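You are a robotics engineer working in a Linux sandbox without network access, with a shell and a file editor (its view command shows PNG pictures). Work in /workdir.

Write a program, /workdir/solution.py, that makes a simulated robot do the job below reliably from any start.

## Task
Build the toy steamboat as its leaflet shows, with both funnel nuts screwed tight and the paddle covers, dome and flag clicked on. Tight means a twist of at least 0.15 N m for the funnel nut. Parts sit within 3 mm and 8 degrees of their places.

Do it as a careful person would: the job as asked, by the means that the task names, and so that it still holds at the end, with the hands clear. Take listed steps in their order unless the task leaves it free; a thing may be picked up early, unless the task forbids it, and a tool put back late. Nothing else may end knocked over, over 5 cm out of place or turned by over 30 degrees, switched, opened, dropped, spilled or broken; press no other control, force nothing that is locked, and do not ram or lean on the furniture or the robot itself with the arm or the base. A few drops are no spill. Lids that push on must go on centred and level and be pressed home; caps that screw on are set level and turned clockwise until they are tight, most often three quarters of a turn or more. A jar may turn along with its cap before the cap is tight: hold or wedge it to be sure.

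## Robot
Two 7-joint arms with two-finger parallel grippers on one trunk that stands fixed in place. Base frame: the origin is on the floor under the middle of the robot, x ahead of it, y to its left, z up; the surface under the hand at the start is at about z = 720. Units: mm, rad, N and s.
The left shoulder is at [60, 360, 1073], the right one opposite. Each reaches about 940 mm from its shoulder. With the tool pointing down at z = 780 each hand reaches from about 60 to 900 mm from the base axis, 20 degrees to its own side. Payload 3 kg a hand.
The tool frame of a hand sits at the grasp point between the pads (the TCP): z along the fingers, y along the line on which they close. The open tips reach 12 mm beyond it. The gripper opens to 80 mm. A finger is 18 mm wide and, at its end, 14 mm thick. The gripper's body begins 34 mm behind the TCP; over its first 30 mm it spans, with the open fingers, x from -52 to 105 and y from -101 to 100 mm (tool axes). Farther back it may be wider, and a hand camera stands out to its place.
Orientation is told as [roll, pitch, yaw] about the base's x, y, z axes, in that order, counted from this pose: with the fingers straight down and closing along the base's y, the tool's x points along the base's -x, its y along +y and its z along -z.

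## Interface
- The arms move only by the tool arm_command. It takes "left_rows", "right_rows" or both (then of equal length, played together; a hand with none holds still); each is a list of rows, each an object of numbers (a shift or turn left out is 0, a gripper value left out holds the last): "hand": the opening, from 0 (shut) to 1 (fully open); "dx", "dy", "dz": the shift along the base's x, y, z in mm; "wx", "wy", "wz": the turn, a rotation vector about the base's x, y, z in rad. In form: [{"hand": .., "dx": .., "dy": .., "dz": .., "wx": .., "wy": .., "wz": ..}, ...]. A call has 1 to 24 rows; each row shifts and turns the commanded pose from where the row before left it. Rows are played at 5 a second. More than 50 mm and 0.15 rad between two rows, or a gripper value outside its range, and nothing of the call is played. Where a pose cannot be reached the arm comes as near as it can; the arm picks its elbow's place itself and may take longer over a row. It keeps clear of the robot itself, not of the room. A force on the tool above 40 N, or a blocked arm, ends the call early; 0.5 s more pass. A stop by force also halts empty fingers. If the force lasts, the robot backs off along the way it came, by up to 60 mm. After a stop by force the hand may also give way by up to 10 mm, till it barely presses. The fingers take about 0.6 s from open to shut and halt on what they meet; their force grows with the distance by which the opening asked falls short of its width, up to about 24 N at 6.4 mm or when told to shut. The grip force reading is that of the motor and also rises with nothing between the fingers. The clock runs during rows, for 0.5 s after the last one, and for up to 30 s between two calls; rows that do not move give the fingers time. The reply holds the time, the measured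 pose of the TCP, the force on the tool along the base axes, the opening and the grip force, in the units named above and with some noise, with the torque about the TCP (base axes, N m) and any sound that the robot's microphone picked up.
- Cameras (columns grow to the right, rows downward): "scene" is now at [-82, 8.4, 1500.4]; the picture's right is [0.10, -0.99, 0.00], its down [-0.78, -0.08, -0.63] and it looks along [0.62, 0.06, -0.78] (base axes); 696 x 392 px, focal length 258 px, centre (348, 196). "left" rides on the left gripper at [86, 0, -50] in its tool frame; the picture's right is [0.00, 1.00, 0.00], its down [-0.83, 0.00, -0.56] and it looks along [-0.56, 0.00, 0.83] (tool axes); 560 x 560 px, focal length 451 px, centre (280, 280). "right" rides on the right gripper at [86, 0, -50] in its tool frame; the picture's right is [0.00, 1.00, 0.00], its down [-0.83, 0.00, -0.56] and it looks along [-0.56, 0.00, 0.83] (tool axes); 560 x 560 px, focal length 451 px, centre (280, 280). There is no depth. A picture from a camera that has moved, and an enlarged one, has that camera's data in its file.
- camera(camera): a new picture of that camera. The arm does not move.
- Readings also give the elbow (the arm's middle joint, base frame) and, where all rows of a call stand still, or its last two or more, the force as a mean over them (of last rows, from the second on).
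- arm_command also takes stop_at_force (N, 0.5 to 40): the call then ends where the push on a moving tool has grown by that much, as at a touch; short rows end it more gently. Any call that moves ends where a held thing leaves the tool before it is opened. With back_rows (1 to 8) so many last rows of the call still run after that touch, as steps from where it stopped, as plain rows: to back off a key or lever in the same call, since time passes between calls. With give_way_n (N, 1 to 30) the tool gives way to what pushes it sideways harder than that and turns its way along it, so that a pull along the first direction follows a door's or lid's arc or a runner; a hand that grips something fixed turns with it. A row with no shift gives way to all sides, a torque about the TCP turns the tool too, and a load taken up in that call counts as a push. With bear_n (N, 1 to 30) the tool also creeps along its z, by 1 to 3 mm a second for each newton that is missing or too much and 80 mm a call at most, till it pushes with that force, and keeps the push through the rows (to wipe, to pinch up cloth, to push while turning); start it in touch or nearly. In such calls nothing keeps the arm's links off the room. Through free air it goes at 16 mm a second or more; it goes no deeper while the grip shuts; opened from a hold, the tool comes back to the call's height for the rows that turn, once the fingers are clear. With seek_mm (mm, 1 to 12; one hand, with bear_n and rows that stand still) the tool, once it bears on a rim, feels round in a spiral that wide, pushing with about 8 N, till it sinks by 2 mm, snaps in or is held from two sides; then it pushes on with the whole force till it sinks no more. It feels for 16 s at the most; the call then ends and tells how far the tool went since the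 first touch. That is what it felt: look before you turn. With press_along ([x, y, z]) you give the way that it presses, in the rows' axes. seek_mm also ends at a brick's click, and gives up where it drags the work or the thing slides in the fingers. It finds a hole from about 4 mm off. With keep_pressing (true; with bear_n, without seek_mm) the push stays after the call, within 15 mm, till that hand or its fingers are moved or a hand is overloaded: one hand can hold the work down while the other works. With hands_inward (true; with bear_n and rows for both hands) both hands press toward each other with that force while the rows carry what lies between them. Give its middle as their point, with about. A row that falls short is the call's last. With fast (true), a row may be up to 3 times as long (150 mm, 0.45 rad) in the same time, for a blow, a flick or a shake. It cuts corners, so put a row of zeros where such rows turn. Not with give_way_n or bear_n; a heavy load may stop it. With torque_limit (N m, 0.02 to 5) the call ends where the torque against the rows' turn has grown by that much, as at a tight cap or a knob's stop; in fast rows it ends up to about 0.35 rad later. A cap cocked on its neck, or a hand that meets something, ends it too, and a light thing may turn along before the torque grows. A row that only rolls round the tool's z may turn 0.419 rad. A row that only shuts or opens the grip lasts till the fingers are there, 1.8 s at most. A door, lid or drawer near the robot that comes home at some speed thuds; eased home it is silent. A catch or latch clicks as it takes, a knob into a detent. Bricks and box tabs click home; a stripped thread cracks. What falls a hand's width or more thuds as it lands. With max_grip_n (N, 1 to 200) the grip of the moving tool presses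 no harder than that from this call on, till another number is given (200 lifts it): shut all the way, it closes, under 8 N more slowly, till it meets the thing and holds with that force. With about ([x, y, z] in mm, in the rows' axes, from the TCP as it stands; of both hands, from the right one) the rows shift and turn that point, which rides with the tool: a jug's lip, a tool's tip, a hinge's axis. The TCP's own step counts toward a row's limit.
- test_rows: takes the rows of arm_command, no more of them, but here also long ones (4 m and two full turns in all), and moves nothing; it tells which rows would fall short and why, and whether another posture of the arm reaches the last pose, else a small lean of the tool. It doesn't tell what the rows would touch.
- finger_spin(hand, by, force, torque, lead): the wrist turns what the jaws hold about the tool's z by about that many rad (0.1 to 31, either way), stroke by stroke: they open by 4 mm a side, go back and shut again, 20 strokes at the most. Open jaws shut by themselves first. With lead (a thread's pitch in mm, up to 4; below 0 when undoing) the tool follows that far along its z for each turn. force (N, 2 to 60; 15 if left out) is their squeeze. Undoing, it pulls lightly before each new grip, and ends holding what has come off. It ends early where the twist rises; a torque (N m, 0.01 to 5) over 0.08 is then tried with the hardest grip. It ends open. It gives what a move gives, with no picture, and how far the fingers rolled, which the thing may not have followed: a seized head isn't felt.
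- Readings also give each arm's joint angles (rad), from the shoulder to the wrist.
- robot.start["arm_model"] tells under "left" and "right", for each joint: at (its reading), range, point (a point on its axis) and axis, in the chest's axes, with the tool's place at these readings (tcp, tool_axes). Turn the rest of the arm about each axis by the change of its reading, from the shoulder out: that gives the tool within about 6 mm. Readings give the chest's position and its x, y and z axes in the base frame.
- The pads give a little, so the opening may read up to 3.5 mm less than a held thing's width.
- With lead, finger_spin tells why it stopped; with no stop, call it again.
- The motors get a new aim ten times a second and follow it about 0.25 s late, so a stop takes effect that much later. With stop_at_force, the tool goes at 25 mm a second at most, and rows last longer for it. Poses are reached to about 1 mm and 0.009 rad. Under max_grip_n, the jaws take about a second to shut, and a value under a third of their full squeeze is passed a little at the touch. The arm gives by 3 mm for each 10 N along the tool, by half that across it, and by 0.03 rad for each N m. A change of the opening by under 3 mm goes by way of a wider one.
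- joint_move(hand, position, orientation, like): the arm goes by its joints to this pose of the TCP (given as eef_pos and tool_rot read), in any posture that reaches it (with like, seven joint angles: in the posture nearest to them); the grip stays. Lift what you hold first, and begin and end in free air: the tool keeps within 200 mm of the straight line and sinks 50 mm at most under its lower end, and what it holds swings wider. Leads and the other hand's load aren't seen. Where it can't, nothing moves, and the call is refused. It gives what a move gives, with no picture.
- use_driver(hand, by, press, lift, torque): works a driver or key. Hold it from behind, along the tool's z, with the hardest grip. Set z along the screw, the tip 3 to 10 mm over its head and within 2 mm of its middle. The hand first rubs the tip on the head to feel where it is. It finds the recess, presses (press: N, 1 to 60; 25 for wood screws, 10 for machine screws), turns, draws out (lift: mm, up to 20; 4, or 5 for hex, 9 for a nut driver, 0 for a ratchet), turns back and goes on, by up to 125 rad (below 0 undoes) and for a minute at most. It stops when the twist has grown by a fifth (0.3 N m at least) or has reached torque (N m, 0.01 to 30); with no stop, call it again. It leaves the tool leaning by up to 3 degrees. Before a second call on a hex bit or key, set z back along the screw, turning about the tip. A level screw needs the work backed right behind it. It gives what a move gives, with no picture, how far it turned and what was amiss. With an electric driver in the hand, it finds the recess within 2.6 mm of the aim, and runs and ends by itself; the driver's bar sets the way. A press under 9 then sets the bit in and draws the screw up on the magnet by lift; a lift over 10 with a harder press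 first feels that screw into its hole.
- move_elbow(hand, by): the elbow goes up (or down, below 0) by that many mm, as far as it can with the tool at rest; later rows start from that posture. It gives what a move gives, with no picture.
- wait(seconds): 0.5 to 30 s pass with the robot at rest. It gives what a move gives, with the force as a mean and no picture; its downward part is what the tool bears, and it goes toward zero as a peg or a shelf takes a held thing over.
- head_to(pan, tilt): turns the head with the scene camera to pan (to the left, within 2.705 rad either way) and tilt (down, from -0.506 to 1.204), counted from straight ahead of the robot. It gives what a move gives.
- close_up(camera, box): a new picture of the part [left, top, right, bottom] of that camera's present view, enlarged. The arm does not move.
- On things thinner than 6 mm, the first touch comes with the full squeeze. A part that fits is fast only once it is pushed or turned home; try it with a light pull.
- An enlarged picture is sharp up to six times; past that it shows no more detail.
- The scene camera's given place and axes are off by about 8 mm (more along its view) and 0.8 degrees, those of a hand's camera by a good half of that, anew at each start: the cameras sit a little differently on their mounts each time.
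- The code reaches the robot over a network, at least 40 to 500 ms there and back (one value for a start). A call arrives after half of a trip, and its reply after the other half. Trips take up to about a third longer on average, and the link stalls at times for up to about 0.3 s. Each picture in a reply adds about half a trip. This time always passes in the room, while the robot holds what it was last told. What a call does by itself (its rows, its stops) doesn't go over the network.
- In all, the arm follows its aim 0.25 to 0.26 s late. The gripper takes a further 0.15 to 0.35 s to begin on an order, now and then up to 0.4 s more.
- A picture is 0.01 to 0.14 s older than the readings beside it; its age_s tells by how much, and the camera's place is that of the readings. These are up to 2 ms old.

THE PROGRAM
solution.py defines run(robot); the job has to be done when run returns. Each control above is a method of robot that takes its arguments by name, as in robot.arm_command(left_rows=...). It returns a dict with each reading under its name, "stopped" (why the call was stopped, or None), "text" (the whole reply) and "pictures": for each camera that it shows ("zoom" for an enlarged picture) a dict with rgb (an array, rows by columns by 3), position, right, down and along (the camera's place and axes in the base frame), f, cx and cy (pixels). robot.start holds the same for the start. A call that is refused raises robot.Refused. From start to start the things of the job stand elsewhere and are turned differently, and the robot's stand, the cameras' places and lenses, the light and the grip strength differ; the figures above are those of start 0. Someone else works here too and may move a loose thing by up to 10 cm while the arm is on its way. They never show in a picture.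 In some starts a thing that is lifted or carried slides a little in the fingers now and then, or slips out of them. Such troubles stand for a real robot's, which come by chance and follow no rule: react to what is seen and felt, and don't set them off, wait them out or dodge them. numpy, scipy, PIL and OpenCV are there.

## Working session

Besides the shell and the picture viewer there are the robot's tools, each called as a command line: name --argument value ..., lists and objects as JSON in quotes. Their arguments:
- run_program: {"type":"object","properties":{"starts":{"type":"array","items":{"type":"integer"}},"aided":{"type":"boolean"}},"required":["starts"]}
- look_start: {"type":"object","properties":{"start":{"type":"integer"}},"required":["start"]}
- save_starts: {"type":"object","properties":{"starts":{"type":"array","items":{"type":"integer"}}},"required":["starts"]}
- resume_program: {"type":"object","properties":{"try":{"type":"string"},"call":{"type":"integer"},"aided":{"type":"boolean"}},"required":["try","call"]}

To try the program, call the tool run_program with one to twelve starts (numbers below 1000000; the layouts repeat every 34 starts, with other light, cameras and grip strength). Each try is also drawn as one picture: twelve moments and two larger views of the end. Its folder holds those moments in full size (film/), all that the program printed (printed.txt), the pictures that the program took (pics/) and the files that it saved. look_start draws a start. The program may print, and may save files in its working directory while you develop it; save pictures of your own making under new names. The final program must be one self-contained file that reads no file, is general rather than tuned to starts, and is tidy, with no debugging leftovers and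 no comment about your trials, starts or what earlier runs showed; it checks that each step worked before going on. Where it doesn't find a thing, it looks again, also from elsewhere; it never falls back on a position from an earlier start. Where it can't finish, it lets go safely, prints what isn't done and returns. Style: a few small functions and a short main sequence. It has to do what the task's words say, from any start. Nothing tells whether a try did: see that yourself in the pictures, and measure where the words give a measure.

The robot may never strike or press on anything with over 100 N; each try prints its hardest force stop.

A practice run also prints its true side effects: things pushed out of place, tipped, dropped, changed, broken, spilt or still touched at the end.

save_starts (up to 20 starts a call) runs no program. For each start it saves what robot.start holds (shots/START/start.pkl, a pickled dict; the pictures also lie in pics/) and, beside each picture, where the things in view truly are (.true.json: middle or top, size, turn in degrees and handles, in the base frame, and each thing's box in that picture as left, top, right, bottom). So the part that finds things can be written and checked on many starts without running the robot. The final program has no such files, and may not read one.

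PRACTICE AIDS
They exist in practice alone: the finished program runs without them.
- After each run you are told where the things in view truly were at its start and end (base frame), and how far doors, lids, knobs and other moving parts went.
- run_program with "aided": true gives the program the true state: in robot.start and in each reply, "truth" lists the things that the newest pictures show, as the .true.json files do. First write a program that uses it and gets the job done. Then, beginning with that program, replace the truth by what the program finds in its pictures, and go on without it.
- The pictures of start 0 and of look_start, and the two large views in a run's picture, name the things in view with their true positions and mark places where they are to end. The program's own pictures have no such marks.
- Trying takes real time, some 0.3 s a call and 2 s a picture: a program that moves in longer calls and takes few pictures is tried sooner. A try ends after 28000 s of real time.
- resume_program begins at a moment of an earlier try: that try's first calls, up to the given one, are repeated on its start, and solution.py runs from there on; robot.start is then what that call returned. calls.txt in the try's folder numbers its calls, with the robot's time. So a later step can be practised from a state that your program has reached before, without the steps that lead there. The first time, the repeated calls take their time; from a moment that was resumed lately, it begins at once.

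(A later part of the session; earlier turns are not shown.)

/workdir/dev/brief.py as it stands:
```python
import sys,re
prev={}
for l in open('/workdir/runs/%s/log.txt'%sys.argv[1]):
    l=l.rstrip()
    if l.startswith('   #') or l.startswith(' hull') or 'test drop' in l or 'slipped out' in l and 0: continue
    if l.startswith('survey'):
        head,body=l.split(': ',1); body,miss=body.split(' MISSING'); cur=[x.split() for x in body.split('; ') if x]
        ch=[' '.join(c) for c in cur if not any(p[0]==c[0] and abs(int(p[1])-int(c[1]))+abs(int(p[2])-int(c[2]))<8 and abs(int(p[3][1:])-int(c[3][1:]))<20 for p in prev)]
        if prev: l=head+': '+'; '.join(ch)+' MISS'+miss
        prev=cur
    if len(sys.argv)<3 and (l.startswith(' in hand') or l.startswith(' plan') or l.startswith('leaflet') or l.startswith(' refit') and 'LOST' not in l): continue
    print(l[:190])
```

```bash
cd /workdir; python dev/brief.py 020_start19 | tail -n +2; python dev/brief.py 020_start2 | tail -n +2;  python dev/brief.py 020_start1 | tail -n +2
```

```text
== seat 0 ballast after call 40 cpu 31
TEST DROP ballast
PRINT the ballast slipped out of the fingers
survey 2: ballast 368 -134 t0 MISS []
 INSPECT ballast OK off [ 0.1 -0.8  0.6] astray 0.38 sup 0.62 sc 0.48 0.62 img 5
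== seat 2 paddle wheel after call 97 cpu 66
TEST DROP paddle wheel
PRINT the paddle wheel slipped out of the fingers
survey 7: wheel -72 -108 t89 MISS []
 INSPECT paddle wheel OK off [0.2 0.3 0.8] astray 0.31 sup 0.54 sc 0.48 0.66 img 10
== seat 4 paddle cover after call 165 cpu 95
TEST DROP paddle cover
PRINT the paddle cover slipped out of the fingers
survey 12: cover -183 76 t0 MISS []
 INSPECT paddle cover OK off [-0.1 -0.2  1. ] astray 0.39 sup 0.67 sc 0.56 0.87 img 15
== seat 11 wheelhouse after call 226 cpu 125
TEST DROP wheelhouse
PRINT the wheelhouse slipped out of the fingers
survey 17: wheelhouse -301 -12 t89 MISS []
 INSPECT wheelhouse OK off [-0.5  0.2  0.5] astray 0.27 sup 0.51 sc 0.23 0.66 img 20
== seat 12 duck after call 282 cpu 157
TEST DROP duck
PRINT the duck slipped out of the fingers
survey 23: duck 156 -98 t0 MISS []
 INSPECT duck OK off [ 0.4 -0.   0.9] astray 0.37 sup 0.51 sc 0.75 0.76 img 27
== seat 14 dome after call 387 cpu 196
TEST DROP dome
PRINT the dome slipped out of the fingers
survey 29: dome 201 -184 t0 MISS []
 INSPECT dome OK off [-0.6  0.6 -0.4] astray 0.34 sup 0.59 sc 0.82 0.74 img 32
PRINT Not done: paddle wheel, paddle cover, cabin, roof, funnel, funnel, funnel nut, funnel nut, mast, flag, orange lifebuoy, white lifebuoy, purple lifebuoy
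end cpu 223
== seat 0 ballast after call 40 cpu 35
TEST DROP ballast
PRINT the ballast slipped out of the fingers
survey 3: ballast 171 80 t2 MISS []
 INSPECT ballast OK off [-0.3  0.4  0.4] astray 0.24 sup 0.57 sc 0.67 0.69 img 6
== seat 4 paddle cover after call 126 cpu 83
TEST DROP paddle cover
PRINT the paddle cover slipped out of the fingers
survey 8: cover -177 -64 t0 MISS []
 INSPECT paddle cover OK off [-0.  -0.2  1.2] astray 0.44 sup 0.66 sc 0.75 0.88 img 12
== seat 11 wheelhouse after call 201 cpu 123
TEST DROP wheelhouse
PRINT the wheelhouse slipped out of the fingers
survey 14: wheelhouse -205 15 t0 MISS []
 INSPECT wheelhouse OK off [-0.4 -0.6  0.9] astray 0.42 sup 0.52 sc 0.61 0.77 img 17
== seat 13 mast after call 265 cpu 151
 INSPECT mast OK off [-0.5  0.1  0.4] astray 0.25 sup 0.58 sc 0.56 0.62 img 20
== seat 14 dome after call 297 cpu 156
TEST DROP dome
PRINT the dome slipped out of the fingers
survey 23: dome 251 -232 t0 MISS []
 INSPECT dome OK off [-0.9  0.2  1. ] astray 0.50 sup 0.54 sc 0.80 0.76 img 26
== seat 15 flag after call 365 cpu 181
TEST DROP flag
PRINT the flag slipped out of the fingers
survey 28: flag 420 -9 t0 MISS []
 INSPECT flag OK off [ 0.6 -0.3  0.6] astray 0.35 sup 0.58 sc 0.72 0.83 img 31
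== seat 18 purple lifebuoy after call 427 cpu 204
TEST DROP purple lifebuoy
PRINT the purple lifebuoy slipped out of the fingers
survey 33:  MISS []
 INSPECT purple lifebuoy BAD [-81.7 0.3 0.4 | 0.0 -0.0 -163] off [ -0.5  -0.6 -17.1] astray 6.33 sup 0.36 sc 0.49 0.55 img 36
PRINT the purple lifebuoy does not sit right
survey 37: purple -81 0 t0 MISS []
 INSPECT purple lifebuoy OK off [ -0.8   0.4 -11.6] astray 4.87 sup 0.22 sc 0.30 0.28 img 40
PRINT Not done: paddle wheel, paddle wheel, paddle cover, cabin, roof, funnel, funnel, funnel nut, funnel nut, duck, orange lifebuoy, white lifebuoy
end cpu 249
== seat 1 paddle wheel after call 40 cpu 26
TEST DROP paddle wheel
PRINT the paddle wheel slipped out of the fingers
survey 2: wheel -127 -92 t89 MISS []
 INSPECT paddle wheel OK off [-0.  -0.3 -0.1] astray 0.11 sup 0.52 sc 0.39 0.58 img 5
== seat 3 paddle cover after call 100 cpu 53
TEST DROP paddle cover
PRINT the paddle cover slipped out of the fingers
survey 7: cover -205 83 t0 MISS []
 INSPECT paddle cover OK off [0.1 0.2 0.9] astray 0.34 sup 0.65 sc 0.41 0.84 img 10
== seat 5 cabin after call 160 cpu 77
TEST DROP cabin
PRINT the cabin slipped out of the fingers
survey 12: cabin 17 -171 t67 MISS []
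PRINT there is no room round the cabin
survey 15:  MISS []
PRINT there is no room round the cabin
survey 18: cabin 16 -151 t0; orange 328 -61 t0 MISS []
 INSPECT cabin BAD [0.3 -0.6 6.7 | 0.0 -0.0 0] off [0.1 0.4 6.8] astray 2.51 sup 0.61 sc 0.25 0.26 img 21
PRINT the cabin does not sit right
survey 22: cabin 0 0 t0; orange 332 -61 t27 MISS []
 INSPECT cabin BAD [0.5 -0.5 6.6 | -0.0 0.0 179] off [-0.3  0.1  6.6] astray 2.45 sup 0.62 sc 0.15 0.11 img 25
PRINT the cabin does not sit right
survey 26:  MISS []
 INSPECT cabin BAD [2.1 -0.3 6.5 | 0.0 0.0 0] off [ 0.6 -0.1  6.5] astray 2.43 sup 0.64 sc 0.13 0.15 img 29
PRINT the cabin does not sit right
survey 30: orange 329 -61 t0 MISS []
 INSPECT cabin BAD [0.6 -0.4 6.6 | 0.0 -0.0 1] off [-0.3  0.6  6.7] astray 2.51 sup 0.63 sc 0.18 0.24 img 33
PRINT the cabin does not sit right
survey 34: orange 332 -61 t26 MISS []
PRINT the cabin does not go home
survey 39:  MISS []
 refit cabin LOST [-1.9 1.0 69.7 | -0.2 1.0 -180] moved 0.0 sup 0.09 sc 0.05 0.06 img 40
PRINT there is no way to grasp the cabin
survey 42: cabin 1 1 t179; nut -59 69 t58; orange 329 -61 t0 MISS []
PRINT there is no way to grasp the cabin
survey 44: nut 188 -266 t0; orange 332 -61 t25 MISS []
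PRINT there is no way to grasp the cabin
survey 46:  MISS []
PRINT there is no way to grasp the cabin
survey 48: orange 329 -61 t0 MISS []
PRINT there is no way to grasp the cabin
survey 50: orange 332 -61 t26 MISS []
PRINT there is no way to grasp the cabin
survey 52:  MISS []
FAILED seat 5
== seat 6 roof after call 652 cpu 450
TEST DROP roof
PRINT the roof slipped out of the fingers
survey 54: roof 28 -160 t0 MISS []
FAILED seat 6
== seat 13 mast after call 1050 cpu 518
 INSPECT mast OK off [-0.1  0.1  0.3] astray 0.12 sup 0.57 sc 0.52 0.51 img 83
== seat 15 flag after call 1077 cpu 523
TEST DROP flag
PRINT the flag slipped out of the fingers
survey 85: funnel -99 -111 t0; white 180 -94 t8; flag 248 -74 t0 MISS []
 INSPECT flag OK off [ 0.3  0.  -0. ] astray 0.11 sup 0.57 sc 0.69 0.83 img 88
PRINT Not done: ballast, paddle wheel, paddle cover, cabin, roof, funnel, funnel, funnel nut, funnel nut, wheelhouse, duck, dome, orange lifebuoy, white lifebuoy, purple lifebuoy
end cpu 545
```

```bash
cd /workdir; python dev/brief.py 020_start1 v | sed -n '/seat 5/,/does not sit/p' | cut -c1-170; cat dev/ov.sh; dev/ov.sh 020_start1 11 13 14 16 17 19 20 21
```

```text
== seat 5 cabin after call 160 cpu 77
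 plan cabin seat  left take [30.2 -133.7 -1.9 | -0.1 -0.0 2] put [-0.4 -0.7 40.0 | -0.0 -0.0 0] w52 2.3s
 refit cabin  [30.3 -133.0 -36.0 | 0.0 -0.0 2] moved 1.3 sup 0.65 sc 0.93 0.91 img 11
 plan cabin seat  left take [30.3 -133.0 -2.0 | 0.0 -0.0 2] put [-0.4 -0.7 40.0 | -0.0 -0.0 0] w52 2.4s
TEST DROP cabin
PRINT the cabin slipped out of the fingers
survey 12: cabin 17 -171 t67 MISS []
 plan cabin seat  NONE 0.0s
 plan cabin aside  NONE 0.1s
 refit cabin  [15.6 -161.1 -38.6 | -61.9 -4.6 -174] moved 37.0 sup 0.35 sc 0.10 0.24 img 13
 plan cabin seat  NONE 0.0s
 plan cabin aside  NONE 0.1s
 plan cabin aside ['roof'] NONE 0.1s
 plan cabin aside ['funnel'] NONE 0.1s
 plan cabin aside ['white lifebuoy'] NONE 0.1s
 plan roof aside  NONE 0.5s
 refit roof  [35.1 -217.1 -27.5 | 0.0 0.0 0] moved 0.8 sup 0.74 sc 0.93 0.89 img 14
 plan roof aside  NONE 0.1s
PRINT there is no room round the cabin
survey 15:  MISS []
 plan cabin seat  NONE 0.0s
 plan cabin aside  NONE 0.1s
 refit cabin  [16.0 -161.7 -39.4 | -63.7 -5.0 -175] moved 36.2 sup 0.45 sc 0.21 0.37 img 16
 plan cabin seat  NONE 0.0s
 plan cabin aside  NONE 0.1s
 plan cabin aside ['roof'] NONE 0.1s
 plan cabin aside ['funnel'] NONE 0.1s
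 plan cabin aside ['white lifebuoy'] NONE 0.1s
 plan roof aside  NONE 0.5s
 refit roof  [35.0 -216.9 -27.8 | 0.0 0.0 0] moved 0.9 sup 0.76 sc 0.93 0.90 img 17
 plan roof aside  NONE 0.1s
PRINT there is no room round the cabin
survey 18: cabin 16 -151 t0; orange 328 -61 t0 MISS []
 plan cabin seat  left take [16.5 -151.6 -1.9 | 0.1 -0.0 4] put [-0.4 -0.7 40.0 | -0.0 -0.0 0] w52 1.9s
 refit cabin  [15.8 -151.0 -35.2 | 0.0 0.0 4] moved 1.0 sup 0.60 sc 0.29 0.37 img 19
 plan cabin seat  left take [15.8 -151.0 -2.0 | 0.0 0.0 4] put [-0.4 -0.7 40.0 | -0.0 -0.0 0] w52 1.4s
 in hand cabin slip [0.3 0.2 -0.6 | -0.0 -0.3 0] sup 0.54 sc 0.06 img 20
 INSPECT cabin BAD [0.3 -0.6 6.7 | 0.0 -0.0 0] off [0.1 0.4 6.8] astray 2.51 sup 0.61 sc 0.25 0.26 img 21
PRINT the cabin does not sit right
FAILED seat 5
== seat 6 roof after call 652 cpu 450
 plan roof seat  right take [35.2 -217.9 -14.4 | 0.4 0.2 -180] put [1.5 1.3 40.6 | 0.0 -0.0 180] w56 0.1s
 refit roof  [35.0 -217.0 -27.7 | 0.0 0.0 0] moved 0.8 sup 0.76 sc 0.94 0.95 img 53
 plan roof seat  right take [35.0 -217.0 -14.3 | 0.0 0.0 -180] put [1.5 1.3 40.6 | 0.0 -0.0 180] w56 0.1s
TEST DROP roof
PRINT the roof slipped out of the fingers
survey 54: roof 28 -160 t0 MISS []
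 plan roof seat  NONE 0.0s
 plan roof aside  NONE 0.1s
 refit roof  [28.6 -159.3 -35.7 | 0.0 0.0 -1] moved 1.2 sup 0.75 sc 0.95 0.95 img 55
 plan roof seat  NONE 0.0s
 plan roof aside  NONE 0.1s
 plan roof aside ['funnel'] NONE 0.1s
 plan roof aside ['white lifebuoy'] NONE 0.1s
 plan roof aside ['funnel'] NONE 0.1s
 plan funnel aside  right take [-76.0 -165.6 -7.0 | -0.1 -0.0 105] put [-100.0 -130.0 -7.0 | -0.0 0.0 120] w24 0.2s
 refit funnel  [-76.2 -164.9 -35.3 | 0.0 0.0 -0] moved 0.8 sup 0.72 sc 0.89 0.84 img 56
 plan funnel aside  right take [-76.2 -164.9 -7.0 | 0.0 0.0 105] put [-100.0 -130.0 -7.0 | -0.0 0.0 120] w24 0.1s
 plan roof seat  NONE 0.0s
 plan roof aside  NONE 0.1s
 refit roof  [28.3 -159.2 -35.6 | 0.0 0.0 -1] moved 0.7 sup 0.76 sc 0.97 0.95 img 57
 plan roof seat  NONE 0.0s
 plan roof aside  NONE 0.1s
 plan roof aside ['white lifebuoy'] NONE 0.1s
 plan roof aside ['funnel'] NONE 0.1s
 plan roof aside ['funnel'] NONE 0.1s
 plan white lifebuoy aside  right take [144.6 -130.9 -21.5 | 0.4 -0.0 120] put [180.0 -90.0 -21.6 | -0.0 0.0 120] w35 0.2s
 refit white lifebuoy  [143.7 -129.8 -35.9 | 0.0 0.0 -1] moved 1.6 sup 0.49 sc 0.88 0.88 img 58
 plan white lifebuoy aside  right take [143.7 -129.8 -21.6 | 0.0 0.0 120] put [180.0 -90.0 -21.6 | -0.0 0.0 120] w35 0.1s
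 plan roof seat  NONE 0.0s
 plan roof aside  NONE 0.1s
 refit roof  [28.4 -159.2 -35.9 | 0.0 0.0 -1] moved 0.9 sup 0.77 sc 0.97 0.95 img 59
 plan roof seat  NONE 0.0s
 plan roof aside  NONE 0.1s
 plan roof aside ['funnel'] NONE 0.1s
 plan roof aside ['funnel'] NONE 0.1s
 plan roof aside ['white lifebuoy'] NONE 0.1s
 plan funnel aside  right take [-99.9 -130.2 -7.6 | 0.1 0.1 120] put [-100.0 -110.0 -7.0 | 0.0 -0.0 120] w24 0.2s
 refit funnel  [-99.9 -129.8 -35.8 | -0.0 0.0 115] moved 0.4 sup 0.72 sc 0.88 0.87 img 60
 plan funnel aside  right take [-99.9 -129.8 -7.0 | -0.0 0.0 120] put [-100.0 -110.0 -7.0 | 0.0 -0.0 120] w24 0.2s
 plan roof seat  NONE 0.0s
 plan roof aside  NONE 0.1s
 refit roof  [28.3 -159.2 -36.1 | 0.0 0.0 -1] moved 1.1 sup 0.72 sc 0.97 0.95 img 61
 plan roof seat  NONE 0.0s
 plan roof aside  NONE 0.1s
 plan roof aside ['funnel'] NONE 0.1s
 plan roof aside ['funnel'] NONE 0.1s
 plan roof aside ['white lifebuoy'] NONE 0.1s
 plan funnel aside  right take [-100.5 -109.1 -7.2 | 0.3 0.1 120] put [-100.0 -110.0 -7.0 | -0.0 0.0 120] w24 0.2s
 refit funnel  [-99.9 -109.3 -35.8 | -0.0 0.0 115] moved 0.9 sup 0.71 sc 0.88 0.85 img 62
 plan funnel aside  right take [-99.9 -109.3 -7.0 | -0.0 0.0 120] put [-100.0 -110.0 -7.0 | -0.0 -0.0 120] w24 0.2s
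 plan roof seat  NONE 0.0s
 plan roof aside  NONE 0.1s
 refit roof  [28.3 -159.1 -35.6 | 0.0 0.0 -1] moved 0.7 sup 0.77 sc 0.97 0.95 img 63
 plan roof seat  NONE 0.0s
 plan roof aside  NONE 0.1s
 plan roof aside ['funnel'] NONE 0.1s
 plan roof aside ['funnel'] NONE 0.1s
 plan roof aside ['white lifebuoy'] NONE 0.1s
 plan funnel aside  right take [-100.1 -110.0 -6.5 | 0.4 0.4 120] put [-100.0 -110.0 -7.0 | -0.0 0.0 120] w24 0.2s
 refit funnel  [-100.0 -109.7 -35.5 | 0.0 0.0 115] moved 1.0 sup 0.72 sc 0.89 0.87 img 64
 plan funnel aside  right take [-100.0 -109.7 -7.0 | 0.0 0.0 120] put [-100.0 -110.0 -7.0 | 0.0 -0.0 120] w24 0.1s
 plan roof seat  NONE 0.0s
 plan roof aside  NONE 0.1s
 refit roof  [28.2 -159.2 -35.9 | 0.0 0.0 -1] moved 1.0 sup 0.75 sc 0.97 0.95 img 65
 plan roof seat  NONE 0.0s
 plan roof aside  NONE 0.1s
 plan roof aside ['funnel'] NONE 0.1s
 plan roof aside ['funnel'] NONE 0.1s
 plan roof aside ['white lifebuoy'] NONE 0.1s
 plan funnel aside  right take [-100.7 -109.5 -7.1 | 0.0 -0.3 120] put [-100.0 -110.0 -7.0 | -0.0 0.0 120] w24 0.1s
 refit funnel  [-100.4 -109.2 -35.5 | 0.0 0.0 115] moved 0.6 sup 0.71 sc 0.87 0.87 img 66
 plan funnel aside  right take [-100.4 -109.2 -7.0 | 0.0 0.0 120] put [-100.0 -110.0 -7.0 | -0.0 0.0 120] w24 0.2s
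 plan roof seat  NONE 0.0s
 plan roof aside  NONE 0.1s
 refit roof  [28.2 -159.0 -36.0 | 0.0 0.0 -1] moved 1.0 sup 0.75 sc 0.97 0.95 img 67
 plan roof seat  NONE 0.0s
 plan roof aside  NONE 0.1s
 plan roof aside ['funnel'] NONE 0.1s
 plan roof aside ['funnel'] NONE 0.1s
 plan roof aside ['white lifebuoy'] NONE 0.1s
 plan funnel aside  right take [-99.6 -109.8 -7.1 | -0.4 -0.3 120] put [-100.0 -110.0 -7.0 | 0.0 -0.0 120] w24 0.2s
 refit funnel  [-99.4 -109.1 -35.9 | -0.0 0.0 115] moved 1.1 sup 0.71 sc 0.86 0.88 img 68
 plan funnel aside  right take [-99.4 -109.1 -7.0 | -0.0 0.0 120] put [-100.0 -110.0 -7.0 | -0.0 0.0 120] w24 0.2s
 plan roof seat  NONE 0.0s
 plan roof aside  NONE 0.1s
 refit roof  [28.2 -159.2 -35.8 | 0.0 0.0 -1] moved 0.9 sup 0.76 sc 0.97 0.96 img 69
 plan roof seat  NONE 0.0s
 plan roof aside  NONE 0.1s
 plan roof aside ['funnel'] NONE 0.1s
 plan roof aside ['funnel'] NONE 0.1s
 plan roof aside ['white lifebuoy'] NONE 0.1s
 plan funnel aside  right take [-100.3 -109.9 -7.0 | 0.4 -0.1 120] put [-100.0 -110.0 -7.0 | -0.0 0.0 120] w24 0.1s
 refit funnel  [-99.8 -109.9 -35.9 | 0.0 0.0 115] moved 1.0 sup 0.70 sc 0.91 0.88 img 70
 plan funnel aside  right take [-99.8 -109.9 -7.0 | 0.0 0.0 120] put [-100.0 -110.0 -7.0 | 0.0 -0.0 120] w24 0.2s
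 plan roof seat  NONE 0.0s
 plan roof aside  NONE 0.1s
 refit roof  [28.3 -159.2 -36.1 | 0.0 0.0 -1] moved 1.1 sup 0.76 sc 0.97 0.96 img 71
 plan roof seat  NONE 0.0s
 plan roof aside  NONE 0.1s
 plan roof aside ['funnel'] NONE 0.1s
 plan roof aside ['funnel'] NONE 0.1s
 plan roof aside ['white lifebuoy'] NONE 0.1s
 plan funnel aside  right take [-100.4 -110.2 -7.2 | -0.6 -0.2 120] put [-100.0 -110.0 -7.0 | 0.0 0.0 120] w24 0.2s
 refit funnel  [-100.1 -110.1 -35.8 | -0.0 0.0 116] moved 0.7 sup 0.71 sc 0.90 0.88 img 72
 plan funnel aside  right take [-100.1 -110.1 -7.0 | -0.0 0.0 120] put [-100.0 -110.0 -7.0 | -0.0 0.0 120] w24 0.2s
 plan roof seat  NONE 0.0s
 plan roof aside  NONE 0.1s
 refit roof  [28.3 -159.1 -36.0 | 0.0 0.0 -1] moved 1.0 sup 0.76 sc 0.97 0.95 img 73
 plan roof seat  NONE 0.0s
 plan roof aside  NONE 0.1s
 plan roof aside ['funnel'] NONE 0.1s
 plan roof aside ['funnel'] NONE 0.1s
 plan roof aside ['white lifebuoy'] NONE 0.1s
 plan funnel aside  right take [-100.0 -110.0 -7.2 | -0.1 -0.0 120] put [-100.0 -110.0 -7.0 | 0.0 -0.0 120] w24 0.1s
 refit funnel  [-100.2 -109.7 -35.8 | -0.0 0.0 116] moved 0.7 sup 0.68 sc 0.90 0.87 img 74
 plan funnel aside  right take [-100.2 -109.7 -7.0 | -0.0 0.0 120] put [-100.0 -110.0 -7.0 | 0.0 0.0 120] w24 0.1s
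 plan roof seat  NONE 0.0s
 plan roof aside  NONE 0.1s
 refit roof  [28.3 -159.1 -35.9 | 0.0 0.0 -1] moved 0.9 sup 0.75 sc 0.97 0.94 img 75
 plan roof seat  NONE 0.0s
 plan roof aside  NONE 0.1s
 plan roof aside ['funnel'] NONE 0.1s
 plan roof aside ['funnel'] NONE 0.1s
 plan roof aside ['white lifebuoy'] NONE 0.1s
 plan funnel aside  right take [-99.3 -109.8 -7.3 | 0.1 -0.1 120] put [-100.0 -110.0 -7.0 | -0.0 0.0 120] w24 0.1s
 refit funnel  [-99.2 -109.7 -35.5 | 0.0 0.0 122] moved 0.2 sup 0.70 sc 0.87 0.89 img 76
 plan funnel aside  right take [-99.2 -109.7 -7.0 | 0.0 0.0 120] put [-100.0 -110.0 -7.0 | -0.0 0.0 120] w24 0.2s
 plan roof seat  NONE 0.0s
 plan roof aside  NONE 0.1s
 refit roof  [28.5 -159.2 -35.9 | 0.0 0.0 -1] moved 0.9 sup 0.78 sc 0.96 0.95 img 77
 plan roof seat  NONE 0.0s
 plan roof aside  NONE 0.1s
 plan roof aside ['funnel'] NONE 0.1s
 plan roof aside ['funnel'] NONE 0.1s
 plan roof aside ['white lifebuoy'] NONE 0.1s
 plan funnel aside  right take [-99.8 -109.5 -8.1 | -0.0 0.0 120] put [-100.0 -110.0 -7.0 | -0.0 0.0 120] w24 0.2s
 refit funnel  [-99.2 -110.3 -35.4 | 0.0 0.0 116] moved 1.2 sup 0.72 sc 0.89 0.86 img 78
 plan funnel aside  right take [-99.2 -110.3 -7.0 | 0.0 0.0 120] put [-100.0 -110.0 -7.0 | -0.0 0.0 120] w24 0.2s
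 plan roof seat  NONE 0.0s
 plan roof aside  NONE 0.1s
 refit roof  [28.4 -159.1 -35.8 | 0.0 0.0 -1] moved 0.9 sup 0.76 sc 0.97 0.95 img 79
 plan roof seat  NONE 0.0s
 plan roof aside  NONE 0.1s
 plan roof aside ['funnel'] NONE 0.1s
 plan roof aside ['funnel'] NONE 0.1s
 plan roof aside ['white lifebuoy'] NONE 0.1s
 plan funnel aside  right take [-100.6 -109.3 -7.1 | -0.1 -0.0 120] put [-100.0 -110.0 -7.0 | -0.0 0.0 120] w24 0.2s
 refit funnel  [-100.2 -109.5 -35.6 | 0.0 0.0 114] moved 0.7 sup 0.72 sc 0.86 0.84 img 80
 plan funnel aside  right take [-100.2 -109.5 -7.0 | 0.0 0.0 120] put [-100.0 -110.0 -7.0 | -0.0 0.0 120] w24 0.2s
FAILED seat 6
== seat 13 mast after call 1050 cpu 518
 plan mast seat  right take [286.6 52.3 21.1 | -0.5 0.0 120] put [174.5 0.5 55.9 | 0.0 -0.0 120] w12 0.1s
 refit mast  [285.0 51.9 -35.5 | -0.0 0.0 -5] moved 1.7 sup 0.57 sc 0.59 0.63 img 81
 plan mast seat  right take [285.0 51.9 21.0 | -0.0 0.0 120] put [174.5 0.5 55.9 | 0.0 -0.0 120] w12 0.0s
 in hand mast slip [0.2 0.1 0.4 | 0.2 -0.4 0] sup 0.62 sc 0.70 img 82
 INSPECT mast OK off [-0.1  0.1  0.3] astray 0.12 sup 0.57 sc 0.52 0.51 img 83
== seat 15 flag after call 1077 cpu 523
 plan flag seat  right take [261.1 -90.3 -19.0 | -0.0 -0.0 113] put [174.4 0.1 81.9 | 0.0 -0.0 180] w16 0.3s
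 refit flag  [259.9 -89.7 -35.7 | -0.0 -0.0 -67] moved 1.5 sup 0.63 sc 0.82 0.82 img 84
 plan flag seat  right take [259.9 -89.7 -19.0 | -0.0 -0.0 113] put [174.4 0.1 81.9 | 0.0 -0.0 180] w16 0.1s
TEST DROP flag
PRINT the flag slipped out of the fingers
survey 85: funnel -99 -111 t0; white 180 -94 t8; flag 248 -74 t0 MISS []
 plan flag seat  right take [253.7 -84.7 -19.0 | -0.0 -0.0 116] put [174.4 0.1 81.9 | 0.0 -0.0 180] w16 0.1s
 refit flag  [252.2 -84.4 -36.0 | -0.0 -0.0 -64] moved 1.7 sup 0.60 sc 0.87 0.84 img 86
 plan flag seat  right take [252.2 -84.4 -19.0 | -0.0 -0.0 116] put [174.4 0.1 81.9 | 0.0 -0.0 180] w16 0.1s
 in hand flag slip [0.2 -0.3 -0.0 | -0.2 -0.3 -1] sup 0.60 sc 0.63 img 87
 INSPECT flag OK off [ 0.3  0.  -0. ] astray 0.11 sup 0.57 sc 0.69 0.83 img 88
PRINT Not done: ballast, paddle wheel, paddle cover, cabin, roof, funnel, funnel, funnel nut, funnel nut, wheelhouse, duck, dome, orange lifebuoy, white lifebuoy, purple 
end cpu 545
#!/bin/bash
# ov.sh RUN n n n ... -> m.png of overlays
cd /workdir; python - "$@" <<'P'
import sys,cv2,numpy as np,os
d=sys.argv[1] if os.path.isdir(sys.argv[1]) else 'runs/'+sys.argv[1]
ims=[]
for n in sys.argv[2:]:
    i=cv2.imread('%s/o%03d.jpg'%(d,int(n)))
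    if i is not None: ims+=[i[:,k:k+200] for k in range(0,i.shape[1],200)]
c=min(6,len(ims)); h,w=200,200
M=np.zeros((-(-len(ims)//c)*h,c*w,3),np.uint8)
for k,i in enumerate(ims): M[k//c*h:k//c*h+h,k%c*w:k%c*w+w]=i
cv2.imwrite('m.png',M)
P
```

View /workdir/m.png

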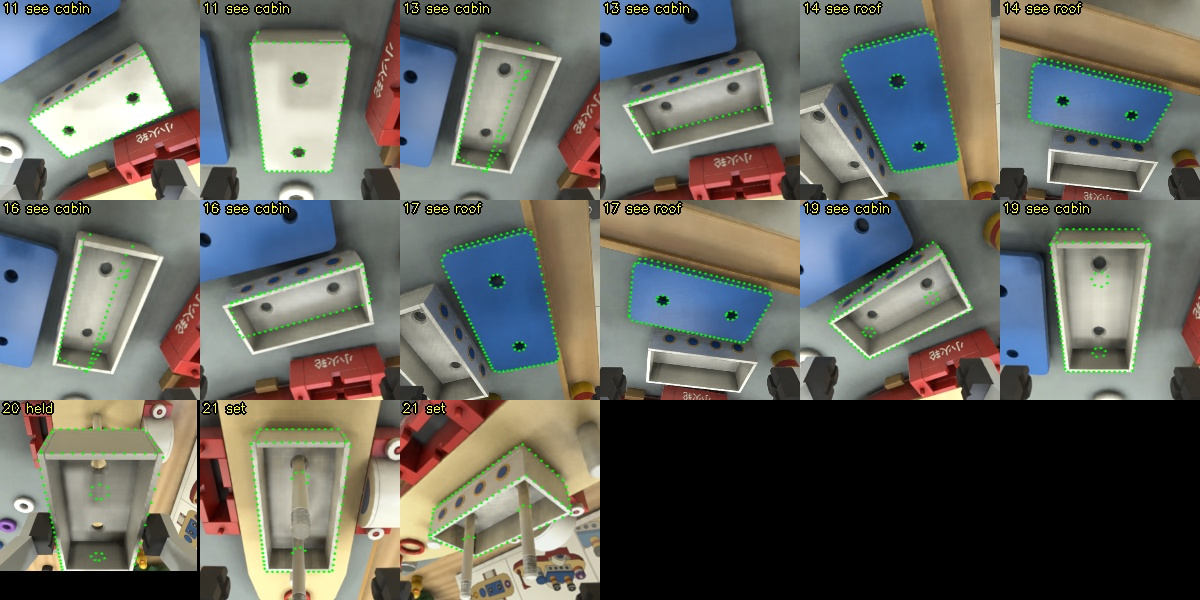

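```bash
cd /workdir; sed -n '/== seat 0/,/TEST DROP/p' runs/020_start10/log.txt | cut -c1-200 | grep -v "^survey" | head -70; dev/ov.sh 020_start10 1 2 3 4 5 19 21 22 29 31
```

```text
== seat 0 ballast after call 40 cpu 24
 plan ballast seat  NONE 1.7s
 plan ballast aside  left take [-63.3 -290.7 -25.4 | 50.6 3.7 -86] put [-224.5 47.4 -8.4 | 20.0 -34.6 30] w27 3.8s
   #41 test_rows left hand would fall short row 4 (row 4: the arm would meet the robot's body; short by 25.0 mm and 0.0 rad; another posture of the arm reaches the last pose)
   #43 test_rows left hand would fall short row 4 (row 4: the arm would meet the robot's body; short by 25.0 mm and 0.0 rad; no clear posture reaches the last pose from here; it does w
   #44 test_rows left hand would fall short row 4 (row 4: the arm would meet the robot's body; short by 25.0 mm and 0.0 rad; another posture of the arm reaches the last pose)
 plan ballast seat  NONE 1.7s
 plan ballast aside  right take [-63.3 -290.7 -25.4 | 50.6 3.7 -86] put [-215.5 52.6 -8.4 | -20.0 34.6 -150] w27 10.0s
   #46 93s l 11 [-150.9 -129.1 219.7 | -0.1 0.1 45] F[0.2 0.5 0.6] o80.0  q[ 0.4 -0.4  0.1  2.7  0.1  0.8 -0.4]  
   #47 96s l joint_move [-555.4 -146.1 316.0 | 0.4 0.1 70] F[-0.1 -0.1  0.1] o80.0  q[-0.6 -0.5  0.   2.5  0.   1.1 -1. ]  
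   #48 test_rows right hand would fall short row 4 (row 4: the arm would meet the robot's body; short by 25.0 mm and 0.0 rad; another posture of the arm reaches the last pose)
   #50 test_rows right hand would fall short row 4 (row 4: the arm would meet the robot's body; short by 25.0 mm and 0.0 rad; no clear posture reaches the last pose from here; it does w
   #51 test_rows right hand would fall short row 4 (row 4: the arm would meet the robot's body; short by 25.0 mm and 0.0 rad; another posture of the arm reaches the last pose)
 plan ballast seat  NONE 2.0s
 plan ballast aside  left take [-65.3 -262.2 -22.0 | -25.2 -1.8 -86] put [-227.1 54.1 -11.0 | -32.0 -55.4 150] w27 9.1s
   #53 111s r 14 [149.1 -130.7 220.5 | -0.1 -0.3 135] F[ 0.7  0.3 -0.4] o79.9  q[-0.1 -0.3  0.8  2.6  0.3  0.8 -0.4]  
   #54 113s r joint_move [644.8 -149.4 316.0 | 0.1 0.1 110] F[-1.   1.1  0.2] o79.9  q[-0.6 -0.5 -0.   2.5 -0.   1.1 -1. ]  
   #57 120s l 24 [-125.9 -237.0 81.2 | -15.2 9.1 -92] F[-0.1  0.  -0.1] o43.2  q[ 0.5 -0.1  0.2  2.8  0.1  0.7 -2.6]  
   #58 122s l 6 [-51.5 -253.1 40.1 | -18.0 10.3 -120] F[ 0.6  0.8 -0.1] o43.2   
   #61 124s l 9 [-66.2 -240.2 23.2 | -25.1 -1.6 -86] F[-0.8  0.9  0.8] o43.2  q[ 0.4  0.2  0.3  2.7  0.4  0.6 -2.8]  
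 refit ballast LOST [-65.2 -264.1 -30.2 | 90.5 6.6 5] moved 0.0 sup 0.19 sc 0.22 0.00 img 1
   #64 132s l 16 [-36.0 -291.6 36.3 | 13.4 22.8 -30] F[0.5 0.4 0.4] o43.2  q[ 1.1  0.2 -0.   2.7 -0.7  0.6 -0.4]  
 refit ballast  [-66.8 -263.1 -31.4 | 89.5 9.2 8] moved 2.0 sup 0.47 sc 0.58 0.00 0.66 img 2
 plan ballast seat  NONE 1.4s
 plan ballast aside  left take [-67.0 -261.1 -21.3 | -25.9 -2.7 -84] put [-228.0 54.6 -11.0 | -32.0 -55.4 150] w27 8.7s
   #68 149s l 19 [-53.0 -253.1 40.1 | -18.0 10.3 -120] F[-0.2 -0.7  0.5] o43.2  q[ 0.6  0.2  0.2  2.7  0.1  0.7 -2.9]  
   #71 152s l 10 [-68.8 -240.6 23.4 | -25.9 -2.5 -84] F[0.  0.2 0. ] o43.2  q[ 0.5  0.2  0.2  2.7  0.5  0.6 -2.8]  
 refit ballast LOST [-66.8 -263.1 -30.4 | 89.5 9.2 8] moved 0.0 sup 0.25 sc 0.39 0.00 img 3
   #74 160s l 16 [-37.0 -290.9 35.2 | 13.1 22.5 -30] F[ 0.3  0.4 -1.1] o43.2  q[ 1.2  0.2 -0.1  2.7 -0.6  0.6 -0.4]  
 refit ballast  [-66.7 -263.1 -31.5 | 89.6 8.6 10] moved 1.0 sup 0.46 sc 0.55 0.00 0.68 img 4
 plan ballast seat  NONE 1.5s
 plan ballast aside  left take [-66.9 -261.1 -21.3 | -25.9 -2.5 -85] put [-228.0 54.6 -11.0 | -32.0 -55.4 150] w27 9.4s
   #77 177s l 16 [-68.8 -237.5 23.6 | -25.9 -2.5 -84] F[0.7 0.6 0. ] o43.2  q[ 0.6  0.2  0.2  2.7  0.5  0.6 -2.8]  
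   #78 179s l 6 [-68.6 -249.2 5.9 | -25.9 -2.5 -84] F[0.4 0.2 0.5] o43.2 stop=5  
   #79 180s l 1 [-68.6 -249.1 5.9 | -25.9 -2.5 -84] F[-0.1  0.  -0.5] o43.2 stop=5  
   #80 181s l 1 [-68.6 -247.9 4.7 | -25.9 -2.5 -84] F[-0.1  0.3 -0.2] o43.2 stop=5  
   #81 183s l 8 [-66.7 -259.9 -21.3 | -25.9 -2.2 -85] F[-0.4 -1.4 -0. ] o43.2 stop=5 q[ 0.6  0.4  0.2  2.7  0.6  0.5 -2.8]  
   #82 184s l 1 [-66.7 -259.7 -21.2 | -25.9 -2.2 -85] F[-0.8  0.  -0.4] o43.2 stop=5  
   #83 185s l 1 [-66.6 -260.8 -21.0 | -25.9 -2.5 -84] F[-0.7  0.  -0.4] o43.2 stop=5  
   #84 186s l 3 [-66.6 -260.8 -21.1 | -25.9 -2.5 -84] F[ 0.6 -0.4 -0.1] o26.5   
   #85 189s l 8 [-66.7 -261.4 14.4 | -25.9 -2.5 -84] F[-0.5  0.1 -1.2] o26.5 stop=7 q[ 0.5  0.2  0.2  2.7  0.6  0.6 -2.8]  
   #87 195s l 24 part [-145.6 -61.2 25.0 | 38.5 -53.4 87] F[-0.7 -0.1 -0.9] o26.5  q[ 0.3  0.4 -0.2  2.3  0.8  1.1 -1.1]  
   #88 199s l 16 part [-219.9 51.7 -11.4 | 0.2 -0.3 150] F[-0.   0.4 -1.7] o26.5  q[ 0.1  0.9 -0.3  1.7  1.   1.6  0.4]  
   #89 202s l 24 part [-220.2 50.5 -32.7 | 0.2 -0.3 150] F[ 0.1  1.  -1.5] o26.5 stop=4 q[ 0.1  0.9 -0.3  1.7  1.   1.6  0.3] row 11 (left hand): TOUCH 
   #90 203s l 3 [-228.3 55.2 -8.4 | -32.0 -55.6 150] F[ 0.8  0.4 -0.4] o42.8   
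   #91 205s l 7 [-243.4 65.0 1.0 | -32.0 -55.6 150] F[-0.2 -0.5 -0.2] o42.8 stop=6 q[ 0.1  0.9 -0.3  1.6  1.   1.6  0.4]  
   #92 206s l 2 [-267.8 79.4 14.6 | -32.0 -55.6 150] F[ 0.6  0.5 -0.6] o42.8   
 plan ballast seat  left take [-220.3 50.4 -4.2 | 0.2 -0.3 30] put [0.0 0.0 40.5 | 0.0 0.0 15] w27 1.7s
   #94 214s l 24 [-149.8 -131.2 221.3 | 0.1 0.3 45] F[-0.5 -0.7  0.1] o42.8  q[ 0.5 -0.4 -0.1  2.7 -0.   0.8 -0.3]  
   #95 215s l joint_move [-149.6 -130.4 219.9 | 0.1 0.2 45] F[ 0.1 -0.9 -0.2] o42.8  q[ 0.3 -0.4  0.2  2.7  0.1  0.8 -0.4]  
   #98 218s l 9 [-220.8 55.0 52.4 | 0.0 -0.0 90] F[ 0.7 -0.   0.9] o42.8  q[ 0.1  0.4  0.1  2.3 -0.1  0.5  0.2]  
   #101 221s l 11 [-220.2 49.8 46.0 | 0.0 -0.3 30] F[ 0.1 -0.3  0.4] o42.8  q[-0.1  0.4  0.3  2.3 -0.2  0.4 -0.7]  
 refit ballast  [-218.1 49.7 -36.1 | -0.0 -0.0 157] moved 4.1 sup 0.50 sc 0.75 0.70 img 5
 plan ballast seat  left take [-218.1 49.7 -6.5 | -0.0 -0.0 30] put [0.0 0.0 40.5 | 0.0 0.0 15] w27 1.5s
   #104 226s l 4 [-218.5 50.5 44.3 | 0.0 -0.3 30] F[ 0.3 -0.1 -0.2] o42.8   
   #105 228s l 6 [-218.1 48.2 23.4 | 0.1 0.2 30] F[-0.3 -0.5  0.2] o42.8 stop=5  
   #106 228s l 1 [-218.3 49.4 23.6 | 0.1 0.2 30] F[ 0.3  0.6 -0.9] o42.8 stop=5  
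   #107 231s l 8 [-218.2 50.3 -7.2 | 0.1 0.2 30] F[-0.1 -0.9 -0.3] o42.8 stop=5 q[-0.   0.6  0.2  2.3 -0.3  0.4 -0.6]  
   #108 232s l 1 [-218.3 50.3 -7.0 | 0.0 -0.3 30] F[0.8 0.2 0.2] o42.8 stop=5  
   #109 232s l 1 [-218.3 50.2 -7.1 | 0.0 -0.3 30] F[-1.1 -0.4 -0.5] o42.8 stop=5  
   #110 234s l 3 [-218.3 50.2 -7.0 | 0.0 -0.3 30] F[-1.   0.   0.3] o26.7   
   #111 236s l 7 [-219.1 48.7 20.2 | 0.0 -0.3 30] F[ 0.1 -0.1  0.9] o0.0 stop=7 q[-0.1  0.5  0.2  2.3 -0.3  0.4 -0.7] row 7 (left hand): the held thing left the tool; the commanded pose is now the mea
PRINT the ballast slipped out of the fingers
   #112 238s l 8 [-219.3 48.9 59.5 | 0.0 -0.3 30] F[0.  0.3 0.5] o0.0 stop=10 q[-0.1  0.4  0.3  2.3 -0.2  0.5 -0.7]  
   #114 241s l 8 [-149.3 -129.8 219.9 | -0.0 -0.1 45] F[-0.1 -0.2 -0.6] o0.0  q[ 0.  -0.4  0.4  2.7  0.2  0.8 -0.5]  
   #115 243s l joint_move [-555.3 -146.1 315.8 | 0.2 0.2 70] F[ 0.6  0.4 -0.2] o0.0  q[-0.6 -0.5  0.   2.5  0.   1.1 -1. ]  
 plan ballast seat  left take [-218.2 46.7 -6.4 | 0.3 -0.1 75] put [0.0 -0.0 40.5 | -0.0 0.0 15] w27 2.0s
   #125 274s l 14 [-216.9 44.4 49.6 | -0.3 0.3 15] F[ 0.2 -0.6  0.9] o42.7  q[-0.1  0.4  0.3  2.3 -0.3  0.5 -0.9]  
   #128 277s l 11 [-218.1 48.9 45.0 | 0.2 -0.2 75] F[-0.3  0.4 -0.2] o42.7  q[ 0.1  0.4  0.1  2.3 -0.1  0.4 -0. ]  
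 refit ballast  [-218.2 47.9 -35.6 | -0.0 -0.0 2] moved 1.3 sup 0.47 sc 0.71 0.70 img 7
```

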